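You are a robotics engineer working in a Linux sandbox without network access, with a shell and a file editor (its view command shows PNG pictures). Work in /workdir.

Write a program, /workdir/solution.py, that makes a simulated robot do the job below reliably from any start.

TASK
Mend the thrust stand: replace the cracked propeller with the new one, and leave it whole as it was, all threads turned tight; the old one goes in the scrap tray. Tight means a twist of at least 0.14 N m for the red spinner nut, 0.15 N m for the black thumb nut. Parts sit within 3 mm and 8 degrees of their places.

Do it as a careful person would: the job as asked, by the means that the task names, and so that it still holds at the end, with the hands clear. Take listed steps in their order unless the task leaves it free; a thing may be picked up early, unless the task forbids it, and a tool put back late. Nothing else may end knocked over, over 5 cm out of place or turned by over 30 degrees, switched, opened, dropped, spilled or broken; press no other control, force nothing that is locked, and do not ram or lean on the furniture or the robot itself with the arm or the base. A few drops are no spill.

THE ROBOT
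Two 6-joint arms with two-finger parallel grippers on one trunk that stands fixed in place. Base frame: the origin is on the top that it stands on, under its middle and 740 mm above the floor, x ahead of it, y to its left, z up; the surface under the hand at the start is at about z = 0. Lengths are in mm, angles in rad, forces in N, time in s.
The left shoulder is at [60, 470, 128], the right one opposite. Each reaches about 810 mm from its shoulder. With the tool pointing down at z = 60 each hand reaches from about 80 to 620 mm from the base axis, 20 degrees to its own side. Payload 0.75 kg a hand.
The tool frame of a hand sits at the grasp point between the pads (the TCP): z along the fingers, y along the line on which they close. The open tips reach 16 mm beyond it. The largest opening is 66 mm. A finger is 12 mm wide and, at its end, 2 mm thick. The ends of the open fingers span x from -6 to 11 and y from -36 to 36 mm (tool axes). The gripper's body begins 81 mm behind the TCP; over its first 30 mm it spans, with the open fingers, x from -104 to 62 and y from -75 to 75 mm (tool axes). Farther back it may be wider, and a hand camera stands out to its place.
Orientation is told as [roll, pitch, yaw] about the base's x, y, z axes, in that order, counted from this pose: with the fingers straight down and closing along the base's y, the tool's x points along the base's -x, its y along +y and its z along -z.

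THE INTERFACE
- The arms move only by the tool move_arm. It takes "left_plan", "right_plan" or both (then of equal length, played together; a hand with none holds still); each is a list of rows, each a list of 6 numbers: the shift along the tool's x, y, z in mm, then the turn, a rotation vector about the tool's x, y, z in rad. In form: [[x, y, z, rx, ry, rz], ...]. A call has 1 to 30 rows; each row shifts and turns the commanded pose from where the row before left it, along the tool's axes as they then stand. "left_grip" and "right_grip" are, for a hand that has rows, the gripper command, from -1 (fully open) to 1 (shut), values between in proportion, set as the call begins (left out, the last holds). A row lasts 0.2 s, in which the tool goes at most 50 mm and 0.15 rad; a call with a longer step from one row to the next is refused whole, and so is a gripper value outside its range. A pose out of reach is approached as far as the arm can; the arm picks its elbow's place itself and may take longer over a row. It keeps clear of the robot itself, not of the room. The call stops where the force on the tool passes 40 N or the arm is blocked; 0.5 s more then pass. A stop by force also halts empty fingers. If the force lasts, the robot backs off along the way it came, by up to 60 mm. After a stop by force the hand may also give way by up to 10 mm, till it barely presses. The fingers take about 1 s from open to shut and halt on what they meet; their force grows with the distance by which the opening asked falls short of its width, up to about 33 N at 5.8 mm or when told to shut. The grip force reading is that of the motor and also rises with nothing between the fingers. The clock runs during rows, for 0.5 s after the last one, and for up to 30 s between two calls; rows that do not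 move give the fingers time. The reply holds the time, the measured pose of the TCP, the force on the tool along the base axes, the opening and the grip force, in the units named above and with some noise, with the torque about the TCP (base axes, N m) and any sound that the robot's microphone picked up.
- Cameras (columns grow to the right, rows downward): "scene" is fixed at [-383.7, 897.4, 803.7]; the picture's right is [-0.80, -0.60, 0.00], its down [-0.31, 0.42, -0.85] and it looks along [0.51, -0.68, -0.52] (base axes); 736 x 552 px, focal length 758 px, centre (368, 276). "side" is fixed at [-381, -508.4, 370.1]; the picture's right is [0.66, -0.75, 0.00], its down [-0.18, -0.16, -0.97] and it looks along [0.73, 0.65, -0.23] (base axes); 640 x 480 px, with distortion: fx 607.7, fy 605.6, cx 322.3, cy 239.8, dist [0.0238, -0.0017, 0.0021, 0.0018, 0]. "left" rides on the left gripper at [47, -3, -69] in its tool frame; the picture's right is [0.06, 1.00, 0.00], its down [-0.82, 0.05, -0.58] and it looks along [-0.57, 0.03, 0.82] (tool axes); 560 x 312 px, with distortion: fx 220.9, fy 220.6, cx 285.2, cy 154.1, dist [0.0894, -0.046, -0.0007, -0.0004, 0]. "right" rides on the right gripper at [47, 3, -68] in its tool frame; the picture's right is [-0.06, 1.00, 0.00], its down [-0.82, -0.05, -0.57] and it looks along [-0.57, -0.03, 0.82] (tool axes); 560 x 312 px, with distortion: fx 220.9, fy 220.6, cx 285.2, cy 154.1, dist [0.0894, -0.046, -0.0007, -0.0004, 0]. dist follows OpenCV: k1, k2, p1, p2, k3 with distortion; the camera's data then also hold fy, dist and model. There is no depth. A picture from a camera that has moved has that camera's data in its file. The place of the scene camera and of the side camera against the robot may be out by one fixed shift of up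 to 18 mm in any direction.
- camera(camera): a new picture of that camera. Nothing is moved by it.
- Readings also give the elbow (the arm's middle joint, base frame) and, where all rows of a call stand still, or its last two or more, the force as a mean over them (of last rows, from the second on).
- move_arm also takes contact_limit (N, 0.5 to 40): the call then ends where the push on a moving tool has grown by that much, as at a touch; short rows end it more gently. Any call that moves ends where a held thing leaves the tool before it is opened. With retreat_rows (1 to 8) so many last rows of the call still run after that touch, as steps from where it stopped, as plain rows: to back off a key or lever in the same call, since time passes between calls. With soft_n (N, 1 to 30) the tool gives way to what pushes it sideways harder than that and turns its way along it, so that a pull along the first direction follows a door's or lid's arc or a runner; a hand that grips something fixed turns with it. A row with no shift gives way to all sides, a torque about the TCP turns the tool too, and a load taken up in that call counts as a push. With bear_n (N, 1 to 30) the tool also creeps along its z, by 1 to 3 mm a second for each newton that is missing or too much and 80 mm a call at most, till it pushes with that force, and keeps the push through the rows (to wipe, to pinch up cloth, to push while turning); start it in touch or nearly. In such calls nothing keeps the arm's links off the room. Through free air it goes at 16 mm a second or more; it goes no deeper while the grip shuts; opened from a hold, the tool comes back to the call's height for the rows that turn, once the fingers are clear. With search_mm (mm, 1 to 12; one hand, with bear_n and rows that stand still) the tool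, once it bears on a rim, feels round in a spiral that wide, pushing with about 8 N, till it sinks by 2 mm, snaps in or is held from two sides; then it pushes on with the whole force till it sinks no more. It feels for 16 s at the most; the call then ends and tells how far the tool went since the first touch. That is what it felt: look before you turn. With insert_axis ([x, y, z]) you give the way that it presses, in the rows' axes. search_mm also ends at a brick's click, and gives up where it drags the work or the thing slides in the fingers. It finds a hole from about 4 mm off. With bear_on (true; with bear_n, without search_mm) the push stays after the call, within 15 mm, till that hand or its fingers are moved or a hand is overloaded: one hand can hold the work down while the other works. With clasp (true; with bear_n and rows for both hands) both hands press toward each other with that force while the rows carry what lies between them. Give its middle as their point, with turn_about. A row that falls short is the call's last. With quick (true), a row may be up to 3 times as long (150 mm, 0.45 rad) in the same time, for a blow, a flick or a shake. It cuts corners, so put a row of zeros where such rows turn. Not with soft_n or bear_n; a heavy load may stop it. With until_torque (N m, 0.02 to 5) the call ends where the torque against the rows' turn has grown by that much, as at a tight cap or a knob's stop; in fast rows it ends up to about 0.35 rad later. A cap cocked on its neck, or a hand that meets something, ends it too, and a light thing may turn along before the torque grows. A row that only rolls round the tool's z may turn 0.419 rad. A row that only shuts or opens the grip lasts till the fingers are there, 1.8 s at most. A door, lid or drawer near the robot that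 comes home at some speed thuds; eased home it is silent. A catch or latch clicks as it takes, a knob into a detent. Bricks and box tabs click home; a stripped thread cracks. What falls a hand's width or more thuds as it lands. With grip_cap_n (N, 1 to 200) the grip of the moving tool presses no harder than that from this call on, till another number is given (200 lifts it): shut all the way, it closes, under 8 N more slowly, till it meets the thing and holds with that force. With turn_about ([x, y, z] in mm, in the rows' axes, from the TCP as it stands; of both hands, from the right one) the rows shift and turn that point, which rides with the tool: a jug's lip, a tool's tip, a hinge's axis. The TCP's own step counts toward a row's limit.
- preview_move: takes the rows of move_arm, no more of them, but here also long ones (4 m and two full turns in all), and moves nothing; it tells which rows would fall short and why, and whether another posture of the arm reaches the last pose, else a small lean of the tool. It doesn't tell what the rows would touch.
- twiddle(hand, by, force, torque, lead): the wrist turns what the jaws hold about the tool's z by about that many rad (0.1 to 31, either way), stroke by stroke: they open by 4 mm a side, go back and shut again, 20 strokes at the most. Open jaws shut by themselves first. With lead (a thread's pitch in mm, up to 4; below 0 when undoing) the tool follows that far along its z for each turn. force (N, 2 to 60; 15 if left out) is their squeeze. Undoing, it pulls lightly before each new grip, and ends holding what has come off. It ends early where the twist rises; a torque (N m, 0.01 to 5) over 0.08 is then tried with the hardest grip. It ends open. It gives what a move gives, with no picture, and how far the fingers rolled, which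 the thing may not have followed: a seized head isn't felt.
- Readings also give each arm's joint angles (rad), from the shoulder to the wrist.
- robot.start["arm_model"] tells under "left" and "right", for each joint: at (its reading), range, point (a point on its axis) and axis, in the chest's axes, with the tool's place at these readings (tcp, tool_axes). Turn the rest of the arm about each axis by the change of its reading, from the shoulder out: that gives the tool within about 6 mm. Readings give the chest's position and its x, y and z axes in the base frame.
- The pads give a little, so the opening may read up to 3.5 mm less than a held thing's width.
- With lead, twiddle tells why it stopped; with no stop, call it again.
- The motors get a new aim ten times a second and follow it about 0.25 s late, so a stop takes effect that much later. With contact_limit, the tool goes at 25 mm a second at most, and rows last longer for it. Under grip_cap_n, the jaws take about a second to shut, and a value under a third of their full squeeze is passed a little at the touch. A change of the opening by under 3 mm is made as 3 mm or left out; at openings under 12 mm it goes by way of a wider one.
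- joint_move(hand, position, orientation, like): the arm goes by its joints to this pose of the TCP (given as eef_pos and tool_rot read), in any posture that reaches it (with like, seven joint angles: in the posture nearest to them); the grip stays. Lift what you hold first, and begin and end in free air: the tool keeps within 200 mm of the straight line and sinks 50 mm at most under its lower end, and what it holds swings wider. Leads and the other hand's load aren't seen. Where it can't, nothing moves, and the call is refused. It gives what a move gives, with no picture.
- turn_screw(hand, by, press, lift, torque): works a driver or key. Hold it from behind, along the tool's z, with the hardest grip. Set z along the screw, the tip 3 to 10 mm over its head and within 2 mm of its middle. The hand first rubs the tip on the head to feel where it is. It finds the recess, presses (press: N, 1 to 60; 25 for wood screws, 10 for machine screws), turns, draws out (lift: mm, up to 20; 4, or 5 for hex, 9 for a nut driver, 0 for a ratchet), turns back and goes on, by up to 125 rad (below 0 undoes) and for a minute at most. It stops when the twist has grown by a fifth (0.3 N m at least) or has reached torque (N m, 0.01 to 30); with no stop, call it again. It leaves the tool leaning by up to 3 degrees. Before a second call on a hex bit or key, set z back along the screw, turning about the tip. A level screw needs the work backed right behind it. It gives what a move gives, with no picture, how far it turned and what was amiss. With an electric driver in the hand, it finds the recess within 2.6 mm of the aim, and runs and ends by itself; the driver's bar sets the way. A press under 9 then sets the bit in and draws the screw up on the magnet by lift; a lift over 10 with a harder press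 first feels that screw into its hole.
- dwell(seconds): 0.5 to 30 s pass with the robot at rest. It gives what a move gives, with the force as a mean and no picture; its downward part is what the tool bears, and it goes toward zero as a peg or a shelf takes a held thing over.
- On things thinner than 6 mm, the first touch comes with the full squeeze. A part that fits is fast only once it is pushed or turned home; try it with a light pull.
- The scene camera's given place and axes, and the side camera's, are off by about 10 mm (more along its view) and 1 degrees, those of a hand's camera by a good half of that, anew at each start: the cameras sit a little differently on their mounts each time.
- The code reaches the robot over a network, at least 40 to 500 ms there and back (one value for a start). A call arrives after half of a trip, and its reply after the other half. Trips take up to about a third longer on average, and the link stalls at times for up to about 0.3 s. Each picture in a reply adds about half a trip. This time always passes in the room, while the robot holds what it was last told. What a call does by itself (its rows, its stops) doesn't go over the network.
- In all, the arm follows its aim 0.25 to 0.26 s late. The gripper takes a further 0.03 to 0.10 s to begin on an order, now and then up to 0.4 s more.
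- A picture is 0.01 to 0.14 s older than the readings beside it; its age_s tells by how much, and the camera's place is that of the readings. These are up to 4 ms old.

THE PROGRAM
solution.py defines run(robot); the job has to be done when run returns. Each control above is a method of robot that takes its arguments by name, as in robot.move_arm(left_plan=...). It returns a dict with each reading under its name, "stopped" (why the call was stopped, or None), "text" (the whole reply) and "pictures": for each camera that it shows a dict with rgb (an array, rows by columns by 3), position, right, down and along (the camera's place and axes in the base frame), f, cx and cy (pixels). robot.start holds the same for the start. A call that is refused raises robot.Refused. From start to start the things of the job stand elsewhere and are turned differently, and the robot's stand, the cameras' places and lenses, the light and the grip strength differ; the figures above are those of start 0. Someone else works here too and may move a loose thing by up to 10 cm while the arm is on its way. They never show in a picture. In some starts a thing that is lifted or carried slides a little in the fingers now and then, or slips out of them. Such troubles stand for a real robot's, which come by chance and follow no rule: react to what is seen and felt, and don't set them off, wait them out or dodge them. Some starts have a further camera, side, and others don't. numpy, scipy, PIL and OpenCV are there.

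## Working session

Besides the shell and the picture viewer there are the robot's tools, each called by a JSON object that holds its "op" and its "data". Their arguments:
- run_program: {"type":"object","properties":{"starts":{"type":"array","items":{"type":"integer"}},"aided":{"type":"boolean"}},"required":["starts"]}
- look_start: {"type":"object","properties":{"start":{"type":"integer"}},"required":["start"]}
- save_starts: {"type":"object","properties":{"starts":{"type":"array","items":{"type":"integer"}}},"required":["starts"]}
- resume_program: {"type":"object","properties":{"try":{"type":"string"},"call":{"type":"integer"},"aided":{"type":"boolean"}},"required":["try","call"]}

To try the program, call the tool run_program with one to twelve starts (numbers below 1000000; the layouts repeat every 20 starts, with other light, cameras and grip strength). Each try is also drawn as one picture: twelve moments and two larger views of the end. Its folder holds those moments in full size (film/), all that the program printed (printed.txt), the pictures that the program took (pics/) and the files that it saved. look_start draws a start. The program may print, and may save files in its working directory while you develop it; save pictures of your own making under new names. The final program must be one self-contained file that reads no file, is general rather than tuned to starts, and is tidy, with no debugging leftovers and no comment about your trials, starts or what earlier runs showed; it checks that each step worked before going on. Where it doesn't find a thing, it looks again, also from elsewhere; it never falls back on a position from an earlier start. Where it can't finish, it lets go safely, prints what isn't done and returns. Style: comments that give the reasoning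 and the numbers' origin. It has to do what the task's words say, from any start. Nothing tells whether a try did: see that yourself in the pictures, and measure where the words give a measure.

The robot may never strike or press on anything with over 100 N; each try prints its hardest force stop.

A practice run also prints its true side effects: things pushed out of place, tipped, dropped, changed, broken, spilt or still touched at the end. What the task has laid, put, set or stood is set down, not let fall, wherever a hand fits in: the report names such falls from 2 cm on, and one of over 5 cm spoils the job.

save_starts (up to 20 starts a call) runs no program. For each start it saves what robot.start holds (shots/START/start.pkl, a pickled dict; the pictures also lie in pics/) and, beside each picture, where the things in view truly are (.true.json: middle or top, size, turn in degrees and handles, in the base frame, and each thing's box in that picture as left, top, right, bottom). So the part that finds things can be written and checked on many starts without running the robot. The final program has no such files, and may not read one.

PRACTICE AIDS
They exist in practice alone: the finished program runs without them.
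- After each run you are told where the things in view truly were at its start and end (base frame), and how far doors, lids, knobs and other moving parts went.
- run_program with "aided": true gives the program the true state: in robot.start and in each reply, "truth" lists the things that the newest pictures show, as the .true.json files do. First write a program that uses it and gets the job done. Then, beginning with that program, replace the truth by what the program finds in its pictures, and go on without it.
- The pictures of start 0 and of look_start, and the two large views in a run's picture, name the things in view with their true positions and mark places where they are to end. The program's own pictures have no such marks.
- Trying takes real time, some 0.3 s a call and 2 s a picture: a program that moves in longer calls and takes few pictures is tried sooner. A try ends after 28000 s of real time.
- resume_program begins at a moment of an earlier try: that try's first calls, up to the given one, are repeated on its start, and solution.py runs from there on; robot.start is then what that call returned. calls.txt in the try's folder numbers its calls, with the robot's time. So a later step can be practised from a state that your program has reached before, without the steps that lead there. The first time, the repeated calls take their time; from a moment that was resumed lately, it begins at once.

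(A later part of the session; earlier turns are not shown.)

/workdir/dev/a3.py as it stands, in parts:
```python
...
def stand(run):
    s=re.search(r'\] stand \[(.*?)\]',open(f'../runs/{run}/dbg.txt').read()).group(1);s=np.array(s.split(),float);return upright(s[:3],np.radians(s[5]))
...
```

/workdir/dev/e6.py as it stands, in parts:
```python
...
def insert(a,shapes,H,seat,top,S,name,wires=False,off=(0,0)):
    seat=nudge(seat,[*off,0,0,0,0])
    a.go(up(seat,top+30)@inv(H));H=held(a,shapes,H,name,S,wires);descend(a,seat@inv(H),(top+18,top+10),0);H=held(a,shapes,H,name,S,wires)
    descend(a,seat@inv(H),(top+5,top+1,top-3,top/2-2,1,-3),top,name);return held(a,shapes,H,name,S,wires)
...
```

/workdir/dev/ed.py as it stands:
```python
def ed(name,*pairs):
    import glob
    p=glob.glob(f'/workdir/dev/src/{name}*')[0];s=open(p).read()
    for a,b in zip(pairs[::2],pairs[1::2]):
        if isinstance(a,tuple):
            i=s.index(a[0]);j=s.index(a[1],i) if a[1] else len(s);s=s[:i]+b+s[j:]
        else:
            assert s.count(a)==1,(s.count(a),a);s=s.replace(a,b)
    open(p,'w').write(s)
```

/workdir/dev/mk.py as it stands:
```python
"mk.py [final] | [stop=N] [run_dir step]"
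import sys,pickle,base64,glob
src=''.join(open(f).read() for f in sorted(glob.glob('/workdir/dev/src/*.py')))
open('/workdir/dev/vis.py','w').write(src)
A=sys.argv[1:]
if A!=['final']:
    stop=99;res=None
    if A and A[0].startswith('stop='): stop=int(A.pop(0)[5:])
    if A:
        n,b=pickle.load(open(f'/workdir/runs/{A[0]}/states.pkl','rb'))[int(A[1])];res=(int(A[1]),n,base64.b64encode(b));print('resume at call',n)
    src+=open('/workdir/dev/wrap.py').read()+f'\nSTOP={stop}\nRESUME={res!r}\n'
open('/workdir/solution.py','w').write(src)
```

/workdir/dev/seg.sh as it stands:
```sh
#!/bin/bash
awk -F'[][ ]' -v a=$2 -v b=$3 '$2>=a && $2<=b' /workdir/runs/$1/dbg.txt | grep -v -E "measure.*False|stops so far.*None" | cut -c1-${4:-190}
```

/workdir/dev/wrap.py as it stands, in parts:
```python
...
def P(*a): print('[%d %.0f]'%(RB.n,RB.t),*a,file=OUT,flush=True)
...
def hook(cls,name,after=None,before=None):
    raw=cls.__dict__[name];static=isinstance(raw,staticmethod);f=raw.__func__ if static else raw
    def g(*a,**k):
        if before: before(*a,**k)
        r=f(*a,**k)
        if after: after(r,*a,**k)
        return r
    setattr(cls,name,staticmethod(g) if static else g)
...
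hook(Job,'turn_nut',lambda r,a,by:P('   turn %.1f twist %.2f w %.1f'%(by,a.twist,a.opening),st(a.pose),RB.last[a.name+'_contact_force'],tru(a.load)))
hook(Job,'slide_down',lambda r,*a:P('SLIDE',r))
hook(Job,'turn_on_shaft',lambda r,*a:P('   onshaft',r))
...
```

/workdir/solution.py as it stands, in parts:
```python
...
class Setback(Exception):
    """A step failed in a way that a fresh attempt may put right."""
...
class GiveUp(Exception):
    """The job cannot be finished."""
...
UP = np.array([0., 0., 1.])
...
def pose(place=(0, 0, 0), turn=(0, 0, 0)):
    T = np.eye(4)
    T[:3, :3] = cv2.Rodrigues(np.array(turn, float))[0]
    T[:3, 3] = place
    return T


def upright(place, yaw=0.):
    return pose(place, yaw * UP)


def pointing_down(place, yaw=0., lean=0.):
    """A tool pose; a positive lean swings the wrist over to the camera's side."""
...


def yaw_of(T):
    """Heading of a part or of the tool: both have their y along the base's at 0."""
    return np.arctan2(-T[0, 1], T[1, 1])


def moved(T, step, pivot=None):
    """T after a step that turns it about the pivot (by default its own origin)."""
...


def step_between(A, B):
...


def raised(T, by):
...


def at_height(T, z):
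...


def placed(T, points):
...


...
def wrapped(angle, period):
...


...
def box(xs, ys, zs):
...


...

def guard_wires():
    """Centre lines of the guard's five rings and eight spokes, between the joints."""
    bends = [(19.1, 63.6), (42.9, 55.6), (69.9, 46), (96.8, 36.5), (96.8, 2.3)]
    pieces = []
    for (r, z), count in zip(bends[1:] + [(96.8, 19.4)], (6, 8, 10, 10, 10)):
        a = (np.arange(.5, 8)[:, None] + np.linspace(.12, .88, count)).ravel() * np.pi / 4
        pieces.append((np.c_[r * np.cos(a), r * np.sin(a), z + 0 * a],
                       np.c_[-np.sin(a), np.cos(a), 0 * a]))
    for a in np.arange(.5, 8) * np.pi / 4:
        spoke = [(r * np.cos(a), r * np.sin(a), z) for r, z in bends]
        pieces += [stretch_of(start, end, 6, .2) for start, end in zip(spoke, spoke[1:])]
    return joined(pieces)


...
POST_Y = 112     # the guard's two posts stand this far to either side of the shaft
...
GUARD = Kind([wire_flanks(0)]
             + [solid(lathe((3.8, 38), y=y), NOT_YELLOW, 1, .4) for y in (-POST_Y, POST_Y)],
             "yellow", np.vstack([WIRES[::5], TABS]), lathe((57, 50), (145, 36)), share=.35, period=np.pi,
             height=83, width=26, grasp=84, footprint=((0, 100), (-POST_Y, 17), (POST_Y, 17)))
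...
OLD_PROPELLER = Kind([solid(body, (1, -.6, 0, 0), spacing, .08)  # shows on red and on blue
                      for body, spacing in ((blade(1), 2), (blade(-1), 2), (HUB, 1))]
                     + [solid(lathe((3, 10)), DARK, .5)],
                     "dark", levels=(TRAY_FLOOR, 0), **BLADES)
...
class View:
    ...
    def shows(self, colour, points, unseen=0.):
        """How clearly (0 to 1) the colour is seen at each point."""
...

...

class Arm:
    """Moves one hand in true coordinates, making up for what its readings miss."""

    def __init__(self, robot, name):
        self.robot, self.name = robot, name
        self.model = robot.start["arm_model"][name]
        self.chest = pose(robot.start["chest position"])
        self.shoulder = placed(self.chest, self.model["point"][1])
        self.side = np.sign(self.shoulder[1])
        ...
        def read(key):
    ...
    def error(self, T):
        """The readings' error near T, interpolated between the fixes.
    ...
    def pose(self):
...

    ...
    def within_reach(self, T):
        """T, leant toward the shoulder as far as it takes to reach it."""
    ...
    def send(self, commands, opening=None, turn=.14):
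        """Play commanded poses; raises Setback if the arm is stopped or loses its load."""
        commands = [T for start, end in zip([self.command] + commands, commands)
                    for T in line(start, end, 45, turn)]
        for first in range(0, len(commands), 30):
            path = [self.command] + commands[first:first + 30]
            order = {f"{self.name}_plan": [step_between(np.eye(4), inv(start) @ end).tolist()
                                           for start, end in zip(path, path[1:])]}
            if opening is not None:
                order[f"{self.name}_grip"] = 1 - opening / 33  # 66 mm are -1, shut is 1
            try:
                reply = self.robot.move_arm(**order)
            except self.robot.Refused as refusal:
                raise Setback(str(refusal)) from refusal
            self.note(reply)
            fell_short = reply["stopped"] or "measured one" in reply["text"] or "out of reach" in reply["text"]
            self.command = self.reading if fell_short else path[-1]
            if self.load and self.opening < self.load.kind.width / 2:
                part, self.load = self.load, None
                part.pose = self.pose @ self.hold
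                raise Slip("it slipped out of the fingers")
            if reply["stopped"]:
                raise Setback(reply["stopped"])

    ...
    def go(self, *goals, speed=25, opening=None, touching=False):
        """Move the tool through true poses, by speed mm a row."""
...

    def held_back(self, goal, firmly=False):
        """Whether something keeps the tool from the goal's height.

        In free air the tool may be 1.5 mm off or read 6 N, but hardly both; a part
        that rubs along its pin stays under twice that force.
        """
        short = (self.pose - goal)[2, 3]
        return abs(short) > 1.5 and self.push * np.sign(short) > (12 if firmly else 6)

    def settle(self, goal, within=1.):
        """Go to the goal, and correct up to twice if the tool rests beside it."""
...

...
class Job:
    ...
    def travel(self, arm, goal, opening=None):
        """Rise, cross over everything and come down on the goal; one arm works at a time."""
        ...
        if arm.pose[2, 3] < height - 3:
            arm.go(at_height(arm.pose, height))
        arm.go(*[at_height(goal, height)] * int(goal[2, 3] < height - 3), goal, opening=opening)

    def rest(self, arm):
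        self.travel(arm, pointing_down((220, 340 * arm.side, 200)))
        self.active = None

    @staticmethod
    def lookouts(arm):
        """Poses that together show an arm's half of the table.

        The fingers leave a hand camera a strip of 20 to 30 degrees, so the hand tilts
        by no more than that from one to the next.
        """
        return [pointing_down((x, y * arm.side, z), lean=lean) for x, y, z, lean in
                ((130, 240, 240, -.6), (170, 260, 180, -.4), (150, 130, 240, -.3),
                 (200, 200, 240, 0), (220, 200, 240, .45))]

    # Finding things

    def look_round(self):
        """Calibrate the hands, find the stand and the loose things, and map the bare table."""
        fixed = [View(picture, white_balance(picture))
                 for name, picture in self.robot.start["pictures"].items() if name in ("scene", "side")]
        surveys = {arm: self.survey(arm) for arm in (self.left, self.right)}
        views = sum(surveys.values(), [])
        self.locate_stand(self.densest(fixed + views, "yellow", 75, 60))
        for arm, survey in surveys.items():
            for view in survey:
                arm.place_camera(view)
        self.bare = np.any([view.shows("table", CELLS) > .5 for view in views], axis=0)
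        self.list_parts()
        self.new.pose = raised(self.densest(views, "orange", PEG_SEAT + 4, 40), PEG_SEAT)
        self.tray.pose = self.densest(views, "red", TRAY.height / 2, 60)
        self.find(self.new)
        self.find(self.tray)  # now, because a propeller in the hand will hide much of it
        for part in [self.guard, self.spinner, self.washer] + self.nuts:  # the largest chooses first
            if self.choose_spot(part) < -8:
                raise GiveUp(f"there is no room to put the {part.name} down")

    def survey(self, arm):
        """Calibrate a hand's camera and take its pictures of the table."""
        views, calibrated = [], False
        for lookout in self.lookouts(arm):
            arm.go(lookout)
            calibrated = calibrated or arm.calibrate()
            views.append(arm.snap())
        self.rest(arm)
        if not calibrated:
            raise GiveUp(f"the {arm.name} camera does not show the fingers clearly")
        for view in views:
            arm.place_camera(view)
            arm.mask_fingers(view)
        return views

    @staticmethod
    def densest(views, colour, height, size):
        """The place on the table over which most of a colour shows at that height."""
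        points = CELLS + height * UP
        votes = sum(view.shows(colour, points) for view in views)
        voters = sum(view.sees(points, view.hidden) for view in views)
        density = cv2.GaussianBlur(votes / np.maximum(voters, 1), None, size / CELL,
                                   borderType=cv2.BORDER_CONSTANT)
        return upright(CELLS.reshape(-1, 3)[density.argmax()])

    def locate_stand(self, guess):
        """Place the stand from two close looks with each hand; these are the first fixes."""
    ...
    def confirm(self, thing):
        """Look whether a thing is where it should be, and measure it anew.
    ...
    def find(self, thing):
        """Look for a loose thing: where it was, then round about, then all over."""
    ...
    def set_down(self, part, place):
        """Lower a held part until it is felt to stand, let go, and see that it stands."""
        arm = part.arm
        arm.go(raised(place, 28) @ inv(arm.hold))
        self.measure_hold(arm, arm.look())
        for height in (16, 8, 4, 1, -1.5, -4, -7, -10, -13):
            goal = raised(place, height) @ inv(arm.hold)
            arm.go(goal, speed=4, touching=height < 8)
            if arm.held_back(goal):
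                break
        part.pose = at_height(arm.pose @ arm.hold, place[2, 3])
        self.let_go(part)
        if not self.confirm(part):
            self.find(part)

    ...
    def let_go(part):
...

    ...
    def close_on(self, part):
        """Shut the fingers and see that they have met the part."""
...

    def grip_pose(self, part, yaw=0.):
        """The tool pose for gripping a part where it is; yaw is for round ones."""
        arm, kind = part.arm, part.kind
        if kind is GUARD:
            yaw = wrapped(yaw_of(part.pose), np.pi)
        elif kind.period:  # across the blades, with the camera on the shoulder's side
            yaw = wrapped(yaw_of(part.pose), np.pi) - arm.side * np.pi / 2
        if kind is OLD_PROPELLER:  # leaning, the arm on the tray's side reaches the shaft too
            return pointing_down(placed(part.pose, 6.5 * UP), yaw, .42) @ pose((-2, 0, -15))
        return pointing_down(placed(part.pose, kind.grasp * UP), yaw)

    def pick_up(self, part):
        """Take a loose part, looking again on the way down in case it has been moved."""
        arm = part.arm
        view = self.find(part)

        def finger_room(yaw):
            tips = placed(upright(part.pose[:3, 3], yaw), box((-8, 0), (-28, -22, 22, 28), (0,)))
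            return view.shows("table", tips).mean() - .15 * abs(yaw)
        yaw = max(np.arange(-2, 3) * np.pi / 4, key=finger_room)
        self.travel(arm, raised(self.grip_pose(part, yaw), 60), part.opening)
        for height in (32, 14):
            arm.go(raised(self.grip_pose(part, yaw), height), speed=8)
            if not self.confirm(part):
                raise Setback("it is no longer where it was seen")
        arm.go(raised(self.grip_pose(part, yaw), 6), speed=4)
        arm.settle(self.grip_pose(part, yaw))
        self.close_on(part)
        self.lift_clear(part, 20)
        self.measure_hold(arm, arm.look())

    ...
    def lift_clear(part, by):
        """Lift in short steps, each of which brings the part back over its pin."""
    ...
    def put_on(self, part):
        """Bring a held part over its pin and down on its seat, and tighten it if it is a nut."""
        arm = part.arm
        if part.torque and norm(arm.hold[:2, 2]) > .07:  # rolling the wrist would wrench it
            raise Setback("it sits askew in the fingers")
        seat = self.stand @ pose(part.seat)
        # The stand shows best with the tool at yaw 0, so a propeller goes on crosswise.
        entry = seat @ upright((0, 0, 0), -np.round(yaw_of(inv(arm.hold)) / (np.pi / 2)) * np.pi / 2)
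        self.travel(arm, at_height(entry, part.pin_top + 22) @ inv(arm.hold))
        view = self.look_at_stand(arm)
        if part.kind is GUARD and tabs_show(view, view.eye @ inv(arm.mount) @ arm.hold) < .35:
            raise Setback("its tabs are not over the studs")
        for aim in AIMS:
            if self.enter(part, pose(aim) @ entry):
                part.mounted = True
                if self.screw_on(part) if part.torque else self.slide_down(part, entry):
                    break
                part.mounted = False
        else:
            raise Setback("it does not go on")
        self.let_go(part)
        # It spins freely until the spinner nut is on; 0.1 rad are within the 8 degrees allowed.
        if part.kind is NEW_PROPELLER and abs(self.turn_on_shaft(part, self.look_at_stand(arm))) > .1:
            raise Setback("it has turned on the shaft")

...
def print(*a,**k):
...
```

{"op": "run_program", "data": {"starts": [120,128,205,132,133,134,135,136,137,138,139,215]}}

```text
start 120: the program ran to its end; ended at 868 s after 621 calls; force stops 0; side effects: none; picture: runs/034_start120/film.png
truly, at the start (base frame, mm): new propeller middle [265.0, -225.0, 23.0], turned -86.0 degrees; propeller washer middle [265.0, 50.0, 65.0], turned -90.0 degrees; yellow wire guard middle [265.0, 50.0, 77.0], turned -90.0 degrees; red spinner nut middle [265.0, 50.0, 82.0], turned -90.0 degrees; black thumb nut middle [265.0, 162.0, 83.0], turned -90.0 degrees; black thumb nut middle [265.0, -62.0, 83.0], turned -90.0 degrees; cracked propeller middle [265.0, 50.0, 55.0], turned -90.0 degrees; scrap top [273.0, 321.0, 4.0], turned -82.0 degrees; thrust stand leaflet middle [496.0, 178.0, 133.0], turned -95.0 degrees; scrap tray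 middle [273.0, 321.0, 14.0], turned -82.0 degrees
truly, at the end (base frame, mm): new propeller middle [265.0, 50.0, 55.0], turned -90.0 degrees; propeller washer middle [265.0, 49.0, 65.0], turned -90.0 degrees; yellow wire guard middle [264.0, 49.0, 77.0], turned -90.0 degrees; red spinner nut middle [265.0, 50.0, 82.0], turned 12.0 degrees; black thumb nut middle [168.0, 372.0, 9.0], turned -6.0 degrees; black thumb nut middle [162.0, -105.0, 9.0], turned -115.0 degrees; cracked propeller middle [272.0, 309.0, 9.0], turned -82.0 degrees; scrap top [273.0, 321.0, 4.0], turned -82.0 degrees; scrap tray middle [273.0, 321.0, 14.0], turned -82.0 degrees; bench power supply middle [350.0, -470.0, 45.0], turned -90.0 degrees; thrust stand leaflet middle [496.0, 178.0, 133.0], turned -95.0 degrees
left thumb nut: it is no longer where it was seen
left thumb nut: the fingers did not meet it
left thumb nut: the fingers did not meet it
left thumb nut: the fingers did not meet it
left thumb nut: the fingers did not meet it
Stopped: the left thumb nut failed 5 times
Not done: put the left thumb nut on; put the right thumb nut on
end 621 867.7 real 1161

start 128: the program ran to its end; ended at 1276 s after 737 calls; force stops 0; side effects: none; picture: runs/034_start128/film.png
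truly, at the start (base frame, mm): new propeller middle [265.0, -325.0, 23.0], turned -86.0 degrees; propeller washer middle [265.0, -50.0, 65.0], turned -90.0 degrees; yellow wire guard middle [265.0, -50.0, 77.0], turned -90.0 degrees; red spinner nut middle [265.0, -50.0, 82.0], turned -90.0 degrees; black thumb nut middle [265.0, 62.0, 83.0], turned -90.0 degrees; black thumb nut middle [265.0, -162.0, 83.0], turned -90.0 degrees; cracked propeller middle [265.0, -50.0, 55.0], turned -90.0 degrees; scrap top [238.0, 256.0, 4.0], turned -54.0 degrees; thrust stand leaflet middle [526.0, 70.0, 133.0], turned -95.0 degrees; scrap tray middle [238.0, 256.0, 14.0], turned -54.0 degrees
truly, at the end (base frame, mm): new propeller middle [265.0, -50.0, 55.0], turned -90.0 degrees; propeller washer middle [265.0, -50.0, 65.0], turned -65.0 degrees; yellow wire guard middle [265.0, -49.0, 77.0], turned -90.0 degrees; red spinner nut middle [265.0, -50.0, 82.0], turned -110.0 degrees; black thumb nut middle [265.0, 62.0, 83.0], turned -63.0 degrees; black thumb nut middle [265.0, -162.0, 83.0], turned -138.0 degrees; cracked propeller middle [240.0, 255.0, 9.0], turned -53.0 degrees; scrap top [238.0, 256.0, 4.0], turned -54.0 degrees; scrap tray middle [238.0, 256.0, 14.0], turned -54.0 degrees; bench power supply middle [350.0, -570.0, 45.0], turned -90.0 degrees; thrust stand leaflet middle [526.0, 70.0, 133.0], turned -95.0 degrees
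The propeller is replaced and all three nuts are tight.
end 737 1276.0 real 1764

start 205: the program ran to its end; ended at 91 s after 63 calls; force stops 0; side effects: none; picture: runs/034_start205/film.png
truly, at the start (base frame, mm): new propeller middle [265.0, -325.0, 23.0], turned -86.0 degrees; propeller washer middle [265.0, -50.0, 65.0], turned -90.0 degrees; yellow wire guard middle [265.0, -50.0, 77.0], turned -90.0 degrees; red spinner nut middle [265.0, -50.0, 82.0], turned -90.0 degrees; black thumb nut middle [265.0, 62.0, 83.0], turned -90.0 degrees; black thumb nut middle [265.0, -162.0, 83.0], turned -90.0 degrees; cracked propeller middle [265.0, -50.0, 55.0], turned -90.0 degrees; scrap top [318.0, 227.0, 4.0], turned -67.0 degrees; scrap tray middle [318.0, 227.0, 14.0], turned -67.0 degrees; thrust stand leaflet middle [586.0, -52.0, 133.0], turned -88.0 degrees; bench power supply middle [350.0, -570.0, 45.0], turned -90.0 degrees
truly, at the end (base frame, mm): new propeller middle [265.0, -325.0, 23.0], turned -86.0 degrees; propeller washer middle [265.0, -50.0, 65.0], turned -90.0 degrees; yellow wire guard middle [265.0, -50.0, 77.0], turned -90.0 degrees; red spinner nut middle [265.0, -50.0, 82.0], turned -90.0 degrees; black thumb nut middle [265.0, 62.0, 83.0], turned -90.0 degrees; black thumb nut middle [265.0, -162.0, 83.0], turned -90.0 degrees; cracked propeller middle [265.0, -50.0, 55.0], turned -90.0 degrees; scrap top [318.0, 227.0, 4.0], turned -67.0 degrees; scrap tray middle [318.0, 227.0, 14.0], turned -67.0 degrees; bench power supply middle [350.0, -570.0, 45.0], turned -90.0 degrees
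Stopped: the new propeller is not to be found
Not done: the whole job
end 63 91.3 real 133

start 132: the program ran to its end; ended at 1247 s after 786 calls; force stops 0; side effects: none; picture: runs/034_start132/film.png
truly, at the start (base frame, mm): new propeller middle [265.0, -325.0, 23.0], turned -86.0 degrees; propeller washer middle [265.0, -50.0, 65.0], turned -90.0 degrees; yellow wire guard middle [265.0, -50.0, 77.0], turned -90.0 degrees; red spinner nut middle [265.0, -50.0, 82.0], turned -90.0 degrees; black thumb nut middle [265.0, 62.0, 83.0], turned -90.0 degrees; black thumb nut middle [265.0, -162.0, 83.0], turned -90.0 degrees; cracked propeller middle [265.0, -50.0, 55.0], turned -90.0 degrees; scrap top [265.0, 251.0, 4.0], turned -78.0 degrees; thrust stand leaflet middle [562.0, 7.0, 133.0], turned -104.0 degrees; scrap tray middle [265.0, 251.0, 14.0], turned -78.0 degrees
truly, at the end (base frame, mm): new propeller middle [265.0, -50.0, 55.0], turned -90.0 degrees; propeller washer middle [265.0, -50.0, 65.0], turned -89.0 degrees; yellow wire guard middle [264.0, -50.0, 77.0], turned -90.0 degrees; red spinner nut middle [265.0, -50.0, 82.0], turned -113.0 degrees; black thumb nut middle [265.0, 62.0, 83.0], turned -35.0 degrees; black thumb nut middle [265.0, -162.0, 83.0], turned -141.0 degrees; cracked propeller middle [264.0, 248.0, 9.0], turned -77.0 degrees; scrap top [266.0, 251.0, 4.0], turned -78.0 degrees; scrap tray middle [266.0, 251.0, 14.0], turned -78.0 degrees; bench power supply middle [350.0, -570.0, 45.0], turned -90.0 degrees
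right thumb nut: it slipped out of the fingers
guard: it slipped out of the fingers
The propeller is replaced and all three nuts are tight.
end 786 1247.3 real 1737

start 133: the program ran to its end; ended at 1302 s after 765 calls; force stops 0; side effects: none; picture: runs/034_start133/film.png
truly, at the start (base frame, mm): new propeller middle [265.0, -325.0, 23.0], turned -86.0 degrees; propeller washer middle [265.0, -50.0, 65.0], turned -90.0 degrees; yellow wire guard middle [265.0, -50.0, 77.0], turned -90.0 degrees; red spinner nut middle [265.0, -50.0, 82.0], turned -90.0 degrees; black thumb nut middle [265.0, 62.0, 83.0], turned -90.0 degrees; black thumb nut middle [265.0, -162.0, 83.0], turned -90.0 degrees; cracked propeller middle [265.0, -50.0, 55.0], turned -90.0 degrees; scrap top [283.0, 267.0, 4.0], turned -92.0 degrees; thrust stand leaflet middle [491.0, 37.0, 133.0], turned -94.0 degrees; scrap tray middle [283.0, 267.0, 14.0], turned -92.0 degrees; bench power supply middle [350.0, -570.0, 45.0], turned -90.0 degrees
truly, at the end (base frame, mm): new propeller middle [265.0, -50.0, 55.0], turned -90.0 degrees; propeller washer middle [265.0, -50.0, 65.0], turned -65.0 degrees; yellow wire guard middle [265.0, -49.0, 77.0], turned -90.0 degrees; red spinner nut middle [265.0, -50.0, 82.0], turned -110.0 degrees; black thumb nut middle [265.0, 62.0, 83.0], turned -21.0 degrees; black thumb nut middle [265.0, -162.0, 83.0], turned -162.0 degrees; cracked propeller middle [285.0, 264.0, 9.0], turned -93.0 degrees; scrap top [283.0, 267.0, 4.0], turned -92.0 degrees; scrap tray middle [283.0, 267.0, 14.0], turned -92.0 degrees; bench power supply middle [350.0, -570.0, 45.0], turned -90.0 degrees; thrust stand leaflet middle [491.0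, 37.0, 133.0], turned -94.0 degrees
The propeller is replaced and all three nuts are tight.
end 765 1302.0 real 1905

start 134: the program ran to its end; ended at 1194 s after 755 calls; force stops 0; side effects: none; picture: runs/034_start134/film.png
truly, at the start (base frame, mm): new propeller middle [315.0, -375.0, 23.0], turned -86.0 degrees; propeller washer middle [315.0, -100.0, 65.0], turned -90.0 degrees; yellow wire guard middle [315.0, -100.0, 77.0], turned -90.0 degrees; red spinner nut middle [315.0, -100.0, 82.0], turned -90.0 degrees; black thumb nut middle [315.0, 12.0, 83.0], turned -90.0 degrees; black thumb nut middle [315.0, -212.0, 83.0], turned -90.0 degrees; cracked propeller middle [315.0, -100.0, 55.0], turned -90.0 degrees; scrap top [213.0, 219.0, 4.0], turned -101.0 degrees; scrap tray middle [213.0, 219.0, 14.0], turned -101.0 degrees; thrust stand leaflet middle [602.0, -96.0, 133.0], turned -107.0 degrees; bench power supply middle [400.0, -620.0, 45.0], turned -90.0 degrees
truly, at the end (base frame, mm): new propeller middle [315.0, -100.0, 55.0], turned -90.0 degrees; propeller washer middle [315.0, -100.0, 65.0], turned -91.0 degrees; yellow wire guard middle [314.0, -100.0, 77.0], turned -90.0 degrees; red spinner nut middle [315.0, -100.0, 82.0], turned -116.0 degrees; black thumb nut middle [315.0, 12.0, 83.0], turned -28.0 degrees; black thumb nut middle [315.0, -212.0, 83.0], turned -154.0 degrees; cracked propeller middle [215.0, 222.0, 9.0], turned -100.0 degrees; scrap top [213.0, 218.0, 4.0], turned -101.0 degrees; scrap tray middle [213.0, 218.0, 14.0], turned -101.0 degrees; bench power supply middle [400.0, -620.0, 45.0], turned -90.0 degrees
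The propeller is replaced and all three nuts are tight.
end 755 1194.0 real 1733

start 135: the program ran to its end; ended at 1221 s after 733 calls; force stops 0; side effects: none; picture: runs/034_start135/film.png
truly, at the start (base frame, mm): new propeller middle [265.0, -375.0, 23.0], turned -86.0 degrees; propeller washer middle [265.0, -100.0, 65.0], turned -90.0 degrees; yellow wire guard middle [265.0, -100.0, 77.0], turned -90.0 degrees; red spinner nut middle [265.0, -100.0, 82.0], turned -90.0 degrees; black thumb nut middle [265.0, 12.0, 83.0], turned -90.0 degrees; black thumb nut middle [265.0, -212.0, 83.0], turned -90.0 degrees; cracked propeller middle [265.0, -100.0, 55.0], turned -90.0 degrees; scrap top [223.0, 196.0, 4.0], turned -86.0 degrees; thrust stand leaflet middle [595.0, -121.0, 133.0], turned -84.0 degrees; scrap tray middle [223.0, 196.0, 14.0], turned -86.0 degrees
truly, at the end (base frame, mm): new propeller middle [265.0, -100.0, 55.0], turned -90.0 degrees; propeller washer middle [265.0, -100.0, 65.0], turned -88.0 degrees; yellow wire guard middle [265.0, -100.0, 77.0], turned -90.0 degrees; red spinner nut middle [265.0, -100.0, 82.0], turned -113.0 degrees; black thumb nut middle [265.0, 12.0, 83.0], turned -19.0 degrees; black thumb nut middle [265.0, -212.0, 83.0], turned -144.0 degrees; cracked propeller middle [223.0, 191.0, 9.0], turned -86.0 degrees; scrap top [223.0, 196.0, 4.0], turned -86.0 degrees; scrap tray middle [223.0, 196.0, 14.0], turned -86.0 degrees; bench power supply middle [350.0, -620.0, 45.0], turned -90.0 degrees; thrust stand leaflet middle [595.0, -121.0, 133.0], turned -84.0 degrees
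The propeller is replaced and all three nuts are tight.
end 733 1220.8 real 1782

start 136: the program ran to its end; ended at 1253 s after 750 calls; force stops 0; side effects: none; picture: runs/034_start136/film.png
truly, at the start (base frame, mm): new propeller middle [265.0, -325.0, 23.0], turned -86.0 degrees; propeller washer middle [265.0, -50.0, 65.0], turned -90.0 degrees; yellow wire guard middle [265.0, -50.0, 77.0], turned -90.0 degrees; red spinner nut middle [265.0, -50.0, 82.0], turned -90.0 degrees; black thumb nut middle [265.0, 62.0, 83.0], turned -90.0 degrees; black thumb nut middle [265.0, -162.0, 83.0], turned -90.0 degrees; cracked propeller middle [265.0, -50.0, 55.0], turned -90.0 degrees; scrap top [192.0, 234.0, 4.0], turned -100.0 degrees; thrust stand leaflet middle [542.0, 61.0, 133.0], turned -98.0 degrees; scrap tray middle [192.0, 234.0, 14.0], turned -100.0 degrees
truly, at the end (base frame, mm): new propeller middle [265.0, -50.0, 55.0], turned -90.0 degrees; propeller washer middle [265.0, -51.0, 65.0], turned -97.0 degrees; yellow wire guard middle [264.0, -50.0, 77.0], turned -90.0 degrees; red spinner nut middle [265.0, -50.0, 82.0], turned -114.0 degrees; black thumb nut middle [265.0, 62.0, 83.0], turned -34.0 degrees; black thumb nut middle [265.0, -162.0, 83.0], turned -141.0 degrees; cracked propeller middle [194.0, 231.0, 9.0], turned -99.0 degrees; scrap top [192.0, 234.0, 4.0], turned -100.0 degrees; scrap tray middle [192.0, 234.0, 14.0], turned -100.0 degrees; bench power supply middle [350.0, -570.0, 45.0], turned -90.0 degrees; thrust stand leaflet middle [542.0, 61.0, 133.0], turned -98.0 degrees
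washer: it is no longer where it was seen
The propeller is replaced and all three nuts are tight.
end 750 1253.0 real 1810

start 137: the program ran to its end; ended at 1260 s after 742 calls; force stops 0; side effects: none; picture: runs/034_start137/film.png
truly, at the start (base frame, mm): new propeller middle [315.0, -325.0, 23.0], turned -86.0 degrees; propeller washer middle [315.0, -50.0, 65.0], turned -90.0 degrees; yellow wire guard middle [315.0, -50.0, 77.0], turned -90.0 degrees; red spinner nut middle [315.0, -50.0, 82.0], turned -90.0 degrees; black thumb nut middle [315.0, 62.0, 83.0], turned -90.0 degrees; black thumb nut middle [315.0, -162.0, 83.0], turned -90.0 degrees; cracked propeller middle [315.0, -50.0, 55.0], turned -90.0 degrees; scrap top [439.0, 240.0, 4.0], turned -112.0 degrees; thrust stand leaflet middle [574.0, -154.0, 133.0], turned -96.0 degrees; scrap tray middle [439.0, 240.0, 14.0], turned -112.0 degrees; bench power supply middle [400.0, -570.0, 45.0], turned -90.0 degrees
truly, at the end (base frame, mm): new propeller middle [315.0, -50.0, 55.0], turned -90.0 degrees; propeller washer middle [315.0, -50.0, 65.0], turned -90.0 degrees; yellow wire guard middle [315.0, -50.0, 77.0], turned -90.0 degrees; red spinner nut middle [315.0, -50.0, 82.0], turned -116.0 degrees; black thumb nut middle [315.0, 62.0, 83.0], turned -32.0 degrees; black thumb nut middle [315.0, -162.0, 83.0], turned -142.0 degrees; cracked propeller middle [441.0, 236.0, 9.0], turned -112.0 degrees; scrap top [439.0, 240.0, 4.0], turned -112.0 degrees; scrap tray middle [439.0, 240.0, 14.0], turned -112.0 degrees; bench power supply middle [400.0, -570.0, 45.0], turned -90.0 degrees; thrust stand leaflet middle [574.0, -154.0, 133.0], turned -96.0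 degrees
The propeller is replaced and all three nuts are tight.
end 742 1259.4 real 1702

start 138: the program ran to its end; ended at 1082 s after 736 calls; force stops 0; side effects: none; picture: runs/034_start138/film.png
truly, at the start (base frame, mm): new propeller middle [315.0, -375.0, 23.0], turned -86.0 degrees; propeller washer middle [315.0, -100.0, 65.0], turned -90.0 degrees; yellow wire guard middle [315.0, -100.0, 77.0], turned -90.0 degrees; red spinner nut middle [315.0, -100.0, 82.0], turned -90.0 degrees; black thumb nut middle [315.0, 12.0, 83.0], turned -90.0 degrees; black thumb nut middle [315.0, -212.0, 83.0], turned -90.0 degrees; cracked propeller middle [315.0, -100.0, 55.0], turned -90.0 degrees; scrap top [192.0, 217.0, 4.0], turned -76.0 degrees; scrap tray middle [192.0, 217.0, 14.0], turned -76.0 degrees; thrust stand leaflet middle [624.0, -94.0, 133.0], turned -102.0 degrees
truly, at the end (base frame, mm): new propeller middle [315.0, -99.0, 55.0], turned -90.0 degrees; propeller washer middle [315.0, -100.0, 65.0], turned -91.0 degrees; yellow wire guard middle [314.0, -100.0, 77.0], turned -90.0 degrees; red spinner nut middle [315.0, -100.0, 82.0], turned -116.0 degrees; black thumb nut middle [315.0, 12.0, 83.0], turned -32.0 degrees; black thumb nut middle [315.0, -212.0, 83.0], turned -146.0 degrees; cracked propeller middle [193.0, 217.0, 9.0], turned -76.0 degrees; scrap top [192.0, 217.0, 4.0], turned -76.0 degrees; scrap tray middle [192.0, 217.0, 14.0], turned -76.0 degrees; bench power supply middle [400.0, -620.0, 45.0], turned -90.0 degrees
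The propeller is replaced and all three nuts are tight.
end 736 1082.4 real 1527

start 139: the program ran to its end; ended at 1095 s after 732 calls; force stops 0; side effects: none; picture: runs/034_start139/film.png
truly, at the start (base frame, mm): new propeller middle [315.0, -275.0, 23.0], turned -86.0 degrees; propeller washer middle [315.0, 0.0, 65.0], turned -90.0 degrees; yellow wire guard middle [315.0, 0.0, 77.0], turned -90.0 degrees; red spinner nut middle [315.0, 0.0, 82.0], turned -90.0 degrees; black thumb nut middle [315.0, 112.0, 83.0], turned -90.0 degrees; black thumb nut middle [315.0, -112.0, 83.0], turned -90.0 degrees; cracked propeller middle [315.0, 0.0, 55.0], turned -90.0 degrees; scrap top [339.0, 234.0, 4.0], turned 10.0 degrees; scrap tray middle [339.0, 234.0, 14.0], turned 10.0 degrees; thrust stand leaflet middle [643.0, 20.0, 133.0], turned -87.0 degrees; bench power supply middle [400.0, -520.0, 45.0], turned -90.0 degrees
truly, at the end (base frame, mm): new propeller middle [315.0, 0.0, 55.0], turned -90.0 degrees; propeller washer middle [315.0, 0.0, 65.0], turned -89.0 degrees; yellow wire guard middle [315.0, 0.0, 77.0], turned -90.0 degrees; red spinner nut middle [315.0, 0.0, 82.0], turned -128.0 degrees; black thumb nut middle [315.0, 112.0, 83.0], turned -30.0 degrees; black thumb nut middle [315.0, -112.0, 83.0], turned -143.0 degrees; cracked propeller middle [341.0, 233.0, 9.0], turned 10.0 degrees; scrap top [339.0, 234.0, 4.0], turned 10.0 degrees; scrap tray middle [339.0, 234.0, 14.0], turned 10.0 degrees; bench power supply middle [400.0, -520.0, 45.0], turned -90.0 degrees
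The propeller is replaced and all three nuts are tight.
end 732 1095.3 real 1537

start 215: the program ran to its end; ended at 1201 s after 739 calls; force stops 0; side effects: none; picture: runs/034_start215/film.png
truly, at the start (base frame, mm): new propeller middle [265.0, -375.0, 23.0], turned -86.0 degrees; propeller washer middle [265.0, -100.0, 65.0], turned -90.0 degrees; yellow wire guard middle [265.0, -100.0, 77.0], turned -90.0 degrees; red spinner nut middle [265.0, -100.0, 82.0], turned -90.0 degrees; black thumb nut middle [265.0, 12.0, 83.0], turned -90.0 degrees; black thumb nut middle [265.0, -212.0, 83.0], turned -90.0 degrees; cracked propeller middle [265.0, -100.0, 55.0], turned -90.0 degrees; scrap top [223.0, 196.0, 4.0], turned -86.0 degrees; bench power supply middle [350.0, -620.0, 45.0], turned -90.0 degrees; thrust stand leaflet middle [595.0, -121.0, 133.0], turned -84.0 degrees; scrap tray middle [223.0, 196.0, 14.0], turned -86.0 degrees
truly, at the end (base frame, mm): new propeller middle [265.0, -99.0, 55.0], turned -90.0 degrees; propeller washer middle [265.0, -100.0, 65.0], turned -94.0 degrees; yellow wire guard middle [264.0, -100.0, 77.0], turned -90.0 degrees; red spinner nut middle [265.0, -100.0, 82.0], turned -116.0 degrees; black thumb nut middle [265.0, 12.0, 83.0], turned -41.0 degrees; black thumb nut middle [265.0, -212.0, 83.0], turned -143.0 degrees; cracked propeller middle [224.0, 190.0, 9.0], turned -86.0 degrees; scrap top [223.0, 196.0, 4.0], turned -86.0 degrees; scrap tray middle [223.0, 196.0, 14.0], turned -86.0 degrees; bench power supply middle [350.0, -620.0, 45.0], turned -90.0 degrees; thrust stand leaflet middle [595.0, -121.0, 133.0], turned -84.0 degrees
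The propeller is replaced and all three nuts are tight.
end 739 1200.6 real 1650
```

```bash
cd /workdir/dev; grep -n "#### step 10" ../runs/034_start120/dbg.txt; n=$(grep "#### step 10" ../runs/034_start120/dbg.txt | sed 's/\[\([0-9]*\) .*/\1/'); ./seg.sh 034_start120 $n $((n+24)) 210 | grep -v -E "fix|standfit|measure|calib"; grep "spot left" ../runs/034_start120/dbg.txt
```

```text
620:[556 802] ######## step 10 left thumb nut
[556 802]       go l [261.2  54.1 154.7  -1.5   0.7   0.5] e [-1.4  1.  -0.1] [ 0.  -0.1  0. ] F [-0.1, -0.7, -1.9] w 41.2 
[556 802] ######## step 10 left thumb nut
[556 802] == pick_up left thumb nut
[557 806]       go l [155.7 313.4 123.    0.    0.    0. ] e [ 0.6 -1.7  1.1] [-1.1 -0.3 -0.2] F [-0.6, 0.1, 1.7] w 66.0 
[558 806] found left thumb nut [173.6 313.8  -1.2   0.    0.    0.2] 
[559 807]       go l [173.6 313.8  80.8   0.    0.    0. ] e [ 0.7 -1.3  0.3] [-0.5 -0.1 -0.3] F [0.1, 0.2, 0.9] w 39.1 
[560 809]       go l [173.6 313.8  52.8   0.    0.    0. ] e [ 0.9 -0.6  1.8] [-0.2 -0.   0.2] F [0.6, 0.2, 1.4] w 39.1 
[561 809]    confirm left thumb nut False 
[561 809] PRINT left thumb nut: it is no longer where it was seen
[563 813]       go l [174.4 313.1 153.   -0.3  -0.    0.2] e [-2.6  1.9 -1.4] [ 0.   0.2 -0.2] F [-0.3, 0.0, -1.2] w 39.1 
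[563 813] == pick_up left thumb nut
[564 814]       go l [153.6 313.8 123.    0.    0.    0. ] e [ 0.8 -0.5  0.1] [-0.4 -0.5 -0.2] F [0.9, -1.6, -0.2] w 66.0 
[565 814] found left thumb nut [160.1 376.   -0.4   0.    0.    0.2] 
[566 816]       go l [154.3 313.3 153.   -0.4  -0.5  -0.2] e [-1.8  2.  -2.9] [0.4 0.4 0.3] F [0.5, 0.4, -1.8] w 66.0 
[567 818]    !! ["left hand out of reach, approached as far as the arm can: row 7 (row 7: the arm would meet the robot's body; short by 19.0 mm and 0.0 rad)"] None
[567 818]       go l [160.1 376.   81.6   0.    0.    0. ] e [ 1.  -2.8 21.3] [-0.4  0.  -0.4] F [-0.3, -1.8, 1.8] w 39.1 
[568 818]    !! ["left hand out of reach, approached as far as the arm can: row 1 (row 1: the arm would meet the robot's body; short by 9.0 mm and 0.0 rad)"] None
[568 818]       go l [160.1 376.   53.6   0.    0.    0. ] e [ 0.4 -1.6 45.9] [-0.4  0.  -0.4] F [-0.1, -2.1, 1.1] w 39.1 
[569 818]    confirm left thumb nut True 
[570 820]    !! ["left hand out of reach, approached as far as the arm can: row 1 (row 1: the arm would meet the robot's body; short by 14.0 mm and 0.017 rad)"] None
[570 820]       go l [161.3 370.4  35.3   0.    0.    0. ] e [-1.   4.1 64.1] [-0.4  0.1 -0.4] F [-0.2, -2.0, 1.8] w 39.1 
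[571 820]    confirm left thumb nut True 
[572 821]    !! ["left hand out of reach, approached as far as the arm can: row 1 (row 1: the arm would meet the robot's body; short by 6.0 mm and 0.0 rad)"] None
[572 821]       go l [161.3 370.4  27.2   0.    0.    0. ] e [-0.6  3.5 69. ] [-0.2  0.1 -0.4] F [-0.3, -0.1, 1.4] w 39.1 
[573 821]    !! ["left hand out of reach, approached as far as the arm can: row 1 (row 1: the arm would meet the robot's body; short by 12.0 mm and 0.017 rad)"] None
[573 821]       go l [161.3 370.4  21.2   0.    0.    0. ] e [-0.9  3.8 74.6] [-0.3  0.3 -0.3] F [0.9, -0.9, 0.5] w 39.1 
[574 822]    !! ["left hand out of reach, approached as far as the arm can: row 1 (row 1: the arm would meet the robot's body; short by 11.0 mm and 0.017 rad)"] None
[574 822]       go l [161.3 370.4  21.2   0.    0.    0. ] e [-1.   3.9 74.5] [-0.3  0.3 -0.3] F [0.5, -0.2, 1.6] w 39.1 
[575 823]    !! ["left hand out of reach, approached as far as the arm can: row 1 (row 1: the arm would meet the robot's body; short by 11.0 mm and 0.017 rad)"] None
[575 823]       go l [161.3 370.4  21.2   0.    0.    0. ] e [-1.   4.  74.3] [-0.1  0.3 -0.3] F [1.0, 1.0, 2.1] w 39.1 
[576 824] PRINT left thumb nut: the fingers did not meet it
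[578 828]       go l [161.7 369.8 153.    0.2  -0.3   0.8] e [-2.1 -0.5 -6.4] [0.9 0.3 0.5] F [-0.3, 1.6, -2.1] w 40.0 
[578 828] == pick_up left thumb nut
[579 829]       go l [141.3 370.4 123.    0.    0.    0. ] e [ 0.3 -2.8  0.3] [ 0.1 -0.2  0.5] F [0.8, -0.8, 1.4] w 66.0 
[580 829] found left thumb nut [159.7 372.3  -1.    0.    0.    0.2] 
[49 56] spot left thumb nut [175. 315.]
[181 288] spot left thumb nut [175. 315.]
```

```bash
cd /workdir/dev; python mk.py final; cat >> ../solution.py <<'E'


def run(robot):
    a=Arm(robot,'left')
    def pv(T):
        path=[a.command,at_height(T,150),T]
        return robot.preview_move(left_plan=[step_between(np.eye(4),inv(s)@e).tolist() for s,e in zip(path,path[1:])])
    r=pv(pointing_down((161,370,22)));print(list(r),r['text'][:600])
    r=pv(pointing_down((175,300,22)));print(r['text'][:400])
    for p in((161,370),(150,380),(180,440),(60,345),(60,60),(85,20),(100,60),(0,90),(70,-50)):
        print(p,*[''.join('.' if 'short' in pv(pointing_down((*p,22),y,l))['text'] else 'O' for y in np.arange(-4,5)*np.pi/8) for l in(-.5,-.3,0,.3)])
E
```

```text
(no output)
```

{"op": "run_program", "data": {"starts": [120], "aided": true}}

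```text
start 120: the program ran to its end; ended at 25 s after 326 calls; force stops 0; side effects: none; picture: runs/035_start120/film.png
truly, at the start (base frame, mm): new propeller middle [265.0, -225.0, 23.0], turned -86.0 degrees; propeller washer middle [265.0, 50.0, 65.0], turned -90.0 degrees; yellow wire guard middle [265.0, 50.0, 77.0], turned -90.0 degrees; red spinner nut middle [265.0, 50.0, 82.0], turned -90.0 degrees; black thumb nut middle [265.0, 162.0, 83.0], turned -90.0 degrees; black thumb nut middle [265.0, -62.0, 83.0], turned -90.0 degrees; cracked propeller middle [265.0, 50.0, 55.0], turned -90.0 degrees; scrap top [273.0, 321.0, 4.0], turned -82.0 degrees; thrust stand leaflet middle [496.0, 178.0, 133.0], turned -95.0 degrees; scrap tray middle [273.0, 321.0, 14.0], turned -82.0 degrees
truly, at the end (base frame, mm): new propeller middle [265.0, -225.0, 23.0], turned -86.0 degrees; propeller washer middle [265.0, 50.0, 65.0], turned -90.0 degrees; yellow wire guard middle [265.0, 50.0, 77.0], turned -90.0 degrees; red spinner nut middle [265.0, 50.0, 82.0], turned -90.0 degrees; black thumb nut middle [265.0, 162.0, 83.0], turned -90.0 degrees; black thumb nut middle [265.0, -62.0, 83.0], turned -90.0 degrees; cracked propeller middle [265.0, 50.0, 55.0], turned -90.0 degrees; scrap top [273.0, 321.0, 4.0], turned -82.0 degrees; thrust stand leaflet middle [496.0, 178.0, 133.0], turned -95.0 degrees; scrap tray middle [273.0, 321.0, 14.0], turned -82.0 degrees
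['stopped', 'text', 'left hand would fall short', 'truth', 'pictures'] left hand would fall short: row 2 (row 2: the arm would meet the robot's body; short by 80.0 mm and 0.0 rad; no clear posture reaches the last pose from here)
every row is in reach
(161, 370) .OOO..... .OOO..... ..O...... .........
(150, 380) ..O...... ..O...... ......... .........
(180, 440) ......... ......... ......... .........
(60, 345) OO....... O........ ......... .........
(60, 60) .....OOO. ....OOOO. .....OOO. .........
(85, 20) ...OOOO.. ...OOOO.. ...OOOO.. .........
(100, 60) .OOOOOOOO OOOOOOOOO OOOOOOOOO OOOOOOOOO
(0, 90) ......OO. ......OO. .O.....O. .O.......
(70, -50) ...OO.... ..OOO.... .OOOO.... .........
```

```bash
cd /workdir/dev; python mk.py final
```

```text
(no output)
```

```bash
cd /workdir/dev; cat > /tmp/e.py <<'E'
import sys;sys.path.insert(0,'/workdir/dev')
from ed import ed
ed('b_','''

def guard_wires():''','''# Points on the hand as it reaches for a nut: its fingers flare from their tips to its body.
HAND = np.vstack([box(np.linspace(back, front, 9), np.linspace(-side, side, 9), (z,)) for back, front, side, z in
                  ((-6, 11, 22, 16), (-15, 15, 33, -10), (-23, 19, 45, -35), (-25, 25, 70, -58), (-104, 62, 75, -81))])


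def guard_wires():''')
ed('d_','''    def held_back(''','''    def can_come_down_on(self, goal):
        """Whether the robot finds a way to the goal from 130 mm above, clear of itself."""
        target = self.within_reach(moved(goal, -self.error(goal)))
        plan = rows_through([self.command, raised(target, 130), target])
        return "fall short" not in self.robot.preview_move(**{f"{self.name}_plan": plan})["text"]

    def held_back(''',
'''            order = {f"{self.name}_plan": [step_between(np.eye(4), inv(start) @ end).tolist()
                                           for start, end in zip(path, path[1:])]}
''','''            order = {f"{self.name}_plan": rows_through(path)}
''',
'''class Arm:''','''def rows_through(path):
    """The rows of a move from each pose to the next, along the tool's own axes."""
    return [step_between(np.eye(4), inv(start) @ end).tolist() for start, end in zip(path, path[1:])]


class Arm:''')
ed('e_',('    def grip_pose(','        self.close_on(part)\n        self.lift_clear(part, 20)'),'''    @staticmethod
    def grip_pose(part, yaw=0., lean=0.):
        """The tool pose for gripping a part where it is; yaw and lean are for round ones."""
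        arm, kind = part.arm, part.kind
        if kind is GUARD:
            yaw = wrapped(yaw_of(part.pose), np.pi)
        elif kind.period:  # across the blades, with the camera on the shoulder's side
            yaw = wrapped(yaw_of(part.pose), np.pi) - arm.side * np.pi / 2
        if kind is OLD_PROPELLER:  # leaning, the arm on the tray's side reaches the shaft too
            return pointing_down(placed(part.pose, 6.5 * UP), yaw, .42) @ pose((-2, 0, -15))
        # The hand leans about its fingertips, and rises as far as their corners dip.
        tips = placed(part.pose, (kind.grasp - 12 + 9 * abs(lean)) * UP)
        return pointing_down(tips, yaw, lean) @ pose(-12 * UP)

    def clearance(self, arm, tool):
        """How far the open hand at a pose stays from all that stands tall."""
        guard = self.guard.pose[:3, 3]
        columns = [(arm.shoulder, 80, 200), (np.zeros(3), 30, 400),  # place, radius, top
                   (guard, 100, guard[2] + 45), (guard, 20, guard[2] + GUARD.height)]
        columns += [(placed(self.stand, (0, y, 0)), 15, 94) for y in (-POST_Y, 0, POST_Y)]
        hand = placed(tool, HAND)
        return min(np.maximum(norm((hand - place)[:, :2], axis=1) - radius, hand[:, 2] - top).min()
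                   for place, radius, top in columns)

    def choose_grip(self, part, view):
        """The least yaw and lean at which the hand has room round a loose part."""
        if part.kind.period:  # its shape leaves no choice
            return 0, 0

        def cost(grip):
            yaw, lean = grip
            tips = placed(upright(part.pose[:3, 3], yaw), box((-8, 0), (-28, -22, 22, 28), (0,)))
            cramped = max(4 - self.clearance(part.arm, self.grip_pose(part, *grip)), 0)
            return .15 * abs(yaw) + abs(lean) + cramped / 10 - view.shows("table", tips).mean()

        for grip in sorted(((k * np.pi / 8, lean) for k in range(-4, 5) for lean in (0, -.35, .35)), key=cost):
            if part.arm.can_come_down_on(self.grip_pose(part, *grip)):
                return grip
        raise GiveUp(f"the {part.name} lies where the hand cannot get at it")

    def pick_up(self, part):
        """Take a loose part, looking again on the way down in case it has been moved."""
        arm = part.arm
        grip = self.choose_grip(part, self.find(part))
        self.travel(arm, raised(self.grip_pose(part, *grip), 60), part.opening)
        for height in (32, 14):
            arm.go(raised(self.grip_pose(part, *grip), height), speed=8)
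            if not self.confirm(part):
                raise Setback("it is no longer where it was seen")
        arm.go(raised(self.grip_pose(part, *grip), 6), speed=4)
        arm.settle(self.grip_pose(part, *grip))
''',
'''        if part.torque and norm(arm.hold[:2, 2]) > .07:  # rolling the wrist would wrench it
''','''        if not part.kind.period and norm(arm.hold[:2, 2]) > .07:  # rolling the wrist would wrench it
''',
'''        self.let_go(part)
        # It spins''','''        part.pose = seat
        self.let_go(part)
        # It spins''')
E
python /tmp/e.py
python - <<'E'
p='/workdir/dev/wrap.py';s=open(p).read()
s=s.replace("hook(Job,'slide_down'","hook(Job,'choose_grip',lambda r,j,t,v:P('GRIP',t.name,np.degrees(r),'clear %.0f'%j.clearance(t.arm,j.grip_pose(t,*r))))\nhook(Job,'slide_down'")
open(p,'w').write(s)
E
python mk.py 034_start120 10; sed -n 555,566p ../runs/034_start120/calls.txt; cat >> ../solution.py <<'E'
RESUME=(10,563,RESUME[2]);PATCH='job.left.command=job.left.reading;job.guard.pose=job.stand@pose(job.guard.seat)'
E
```

```text
resume at call 556
555 800.6 s move_arm
556 802.2 s move_arm
557 806.0 s move_arm
558 806.1 s camera
559 807.4 s move_arm
560 809.0 s move_arm
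561 809.1 s camera
562 810.5 s move_arm
563 813.1 s move_arm
564 814.3 s move_arm
565 814.4 s camera
566 815.7 s move_arm
```

{"op": "resume_program", "data": {"try": "034_start120", "call": 563, "aided": true}}

```text
start 120: the program ran to its end; ended at 1118 s after 212 calls; force stops 0; side effects: none; picture: runs/036_start120/film.png
truly, at the start (base frame, mm): new propeller middle [265.0, -225.0, 23.0], turned -86.0 degrees; propeller washer middle [265.0, 50.0, 65.0], turned -90.0 degrees; yellow wire guard middle [265.0, 50.0, 77.0], turned -90.0 degrees; red spinner nut middle [265.0, 50.0, 82.0], turned -90.0 degrees; black thumb nut middle [265.0, 162.0, 83.0], turned -90.0 degrees; black thumb nut middle [265.0, -62.0, 83.0], turned -90.0 degrees; cracked propeller middle [265.0, 50.0, 55.0], turned -90.0 degrees; scrap top [273.0, 321.0, 4.0], turned -82.0 degrees; thrust stand leaflet middle [496.0, 178.0, 133.0], turned -95.0 degrees; scrap tray middle [273.0, 321.0, 14.0], turned -82.0 degrees
truly, at the end (base frame, mm): new propeller middle [265.0, 50.0, 55.0], turned -90.0 degrees; propeller washer middle [265.0, 49.0, 65.0], turned -90.0 degrees; yellow wire guard middle [264.0, 49.0, 77.0], turned -90.0 degrees; red spinner nut middle [265.0, 50.0, 82.0], turned 12.0 degrees; black thumb nut middle [265.0, 162.0, 83.0], turned -12.0 degrees; black thumb nut middle [265.0, -62.0, 83.0], turned -158.0 degrees; cracked propeller middle [272.0, 309.0, 9.0], turned -82.0 degrees; scrap top [273.0, 321.0, 4.0], turned -82.0 degrees; scrap tray middle [273.0, 321.0, 14.0], turned -82.0 degrees; bench power supply middle [350.0, -470.0, 45.0], turned -90.0 degrees; thrust stand leaflet middle [496.0, 178.0, 133.0], turned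 -95.0 degrees
left thumb nut: it sits askew in the fingers
The propeller is replaced and all three nuts are tight.
end 775 1117.6 real 857
```

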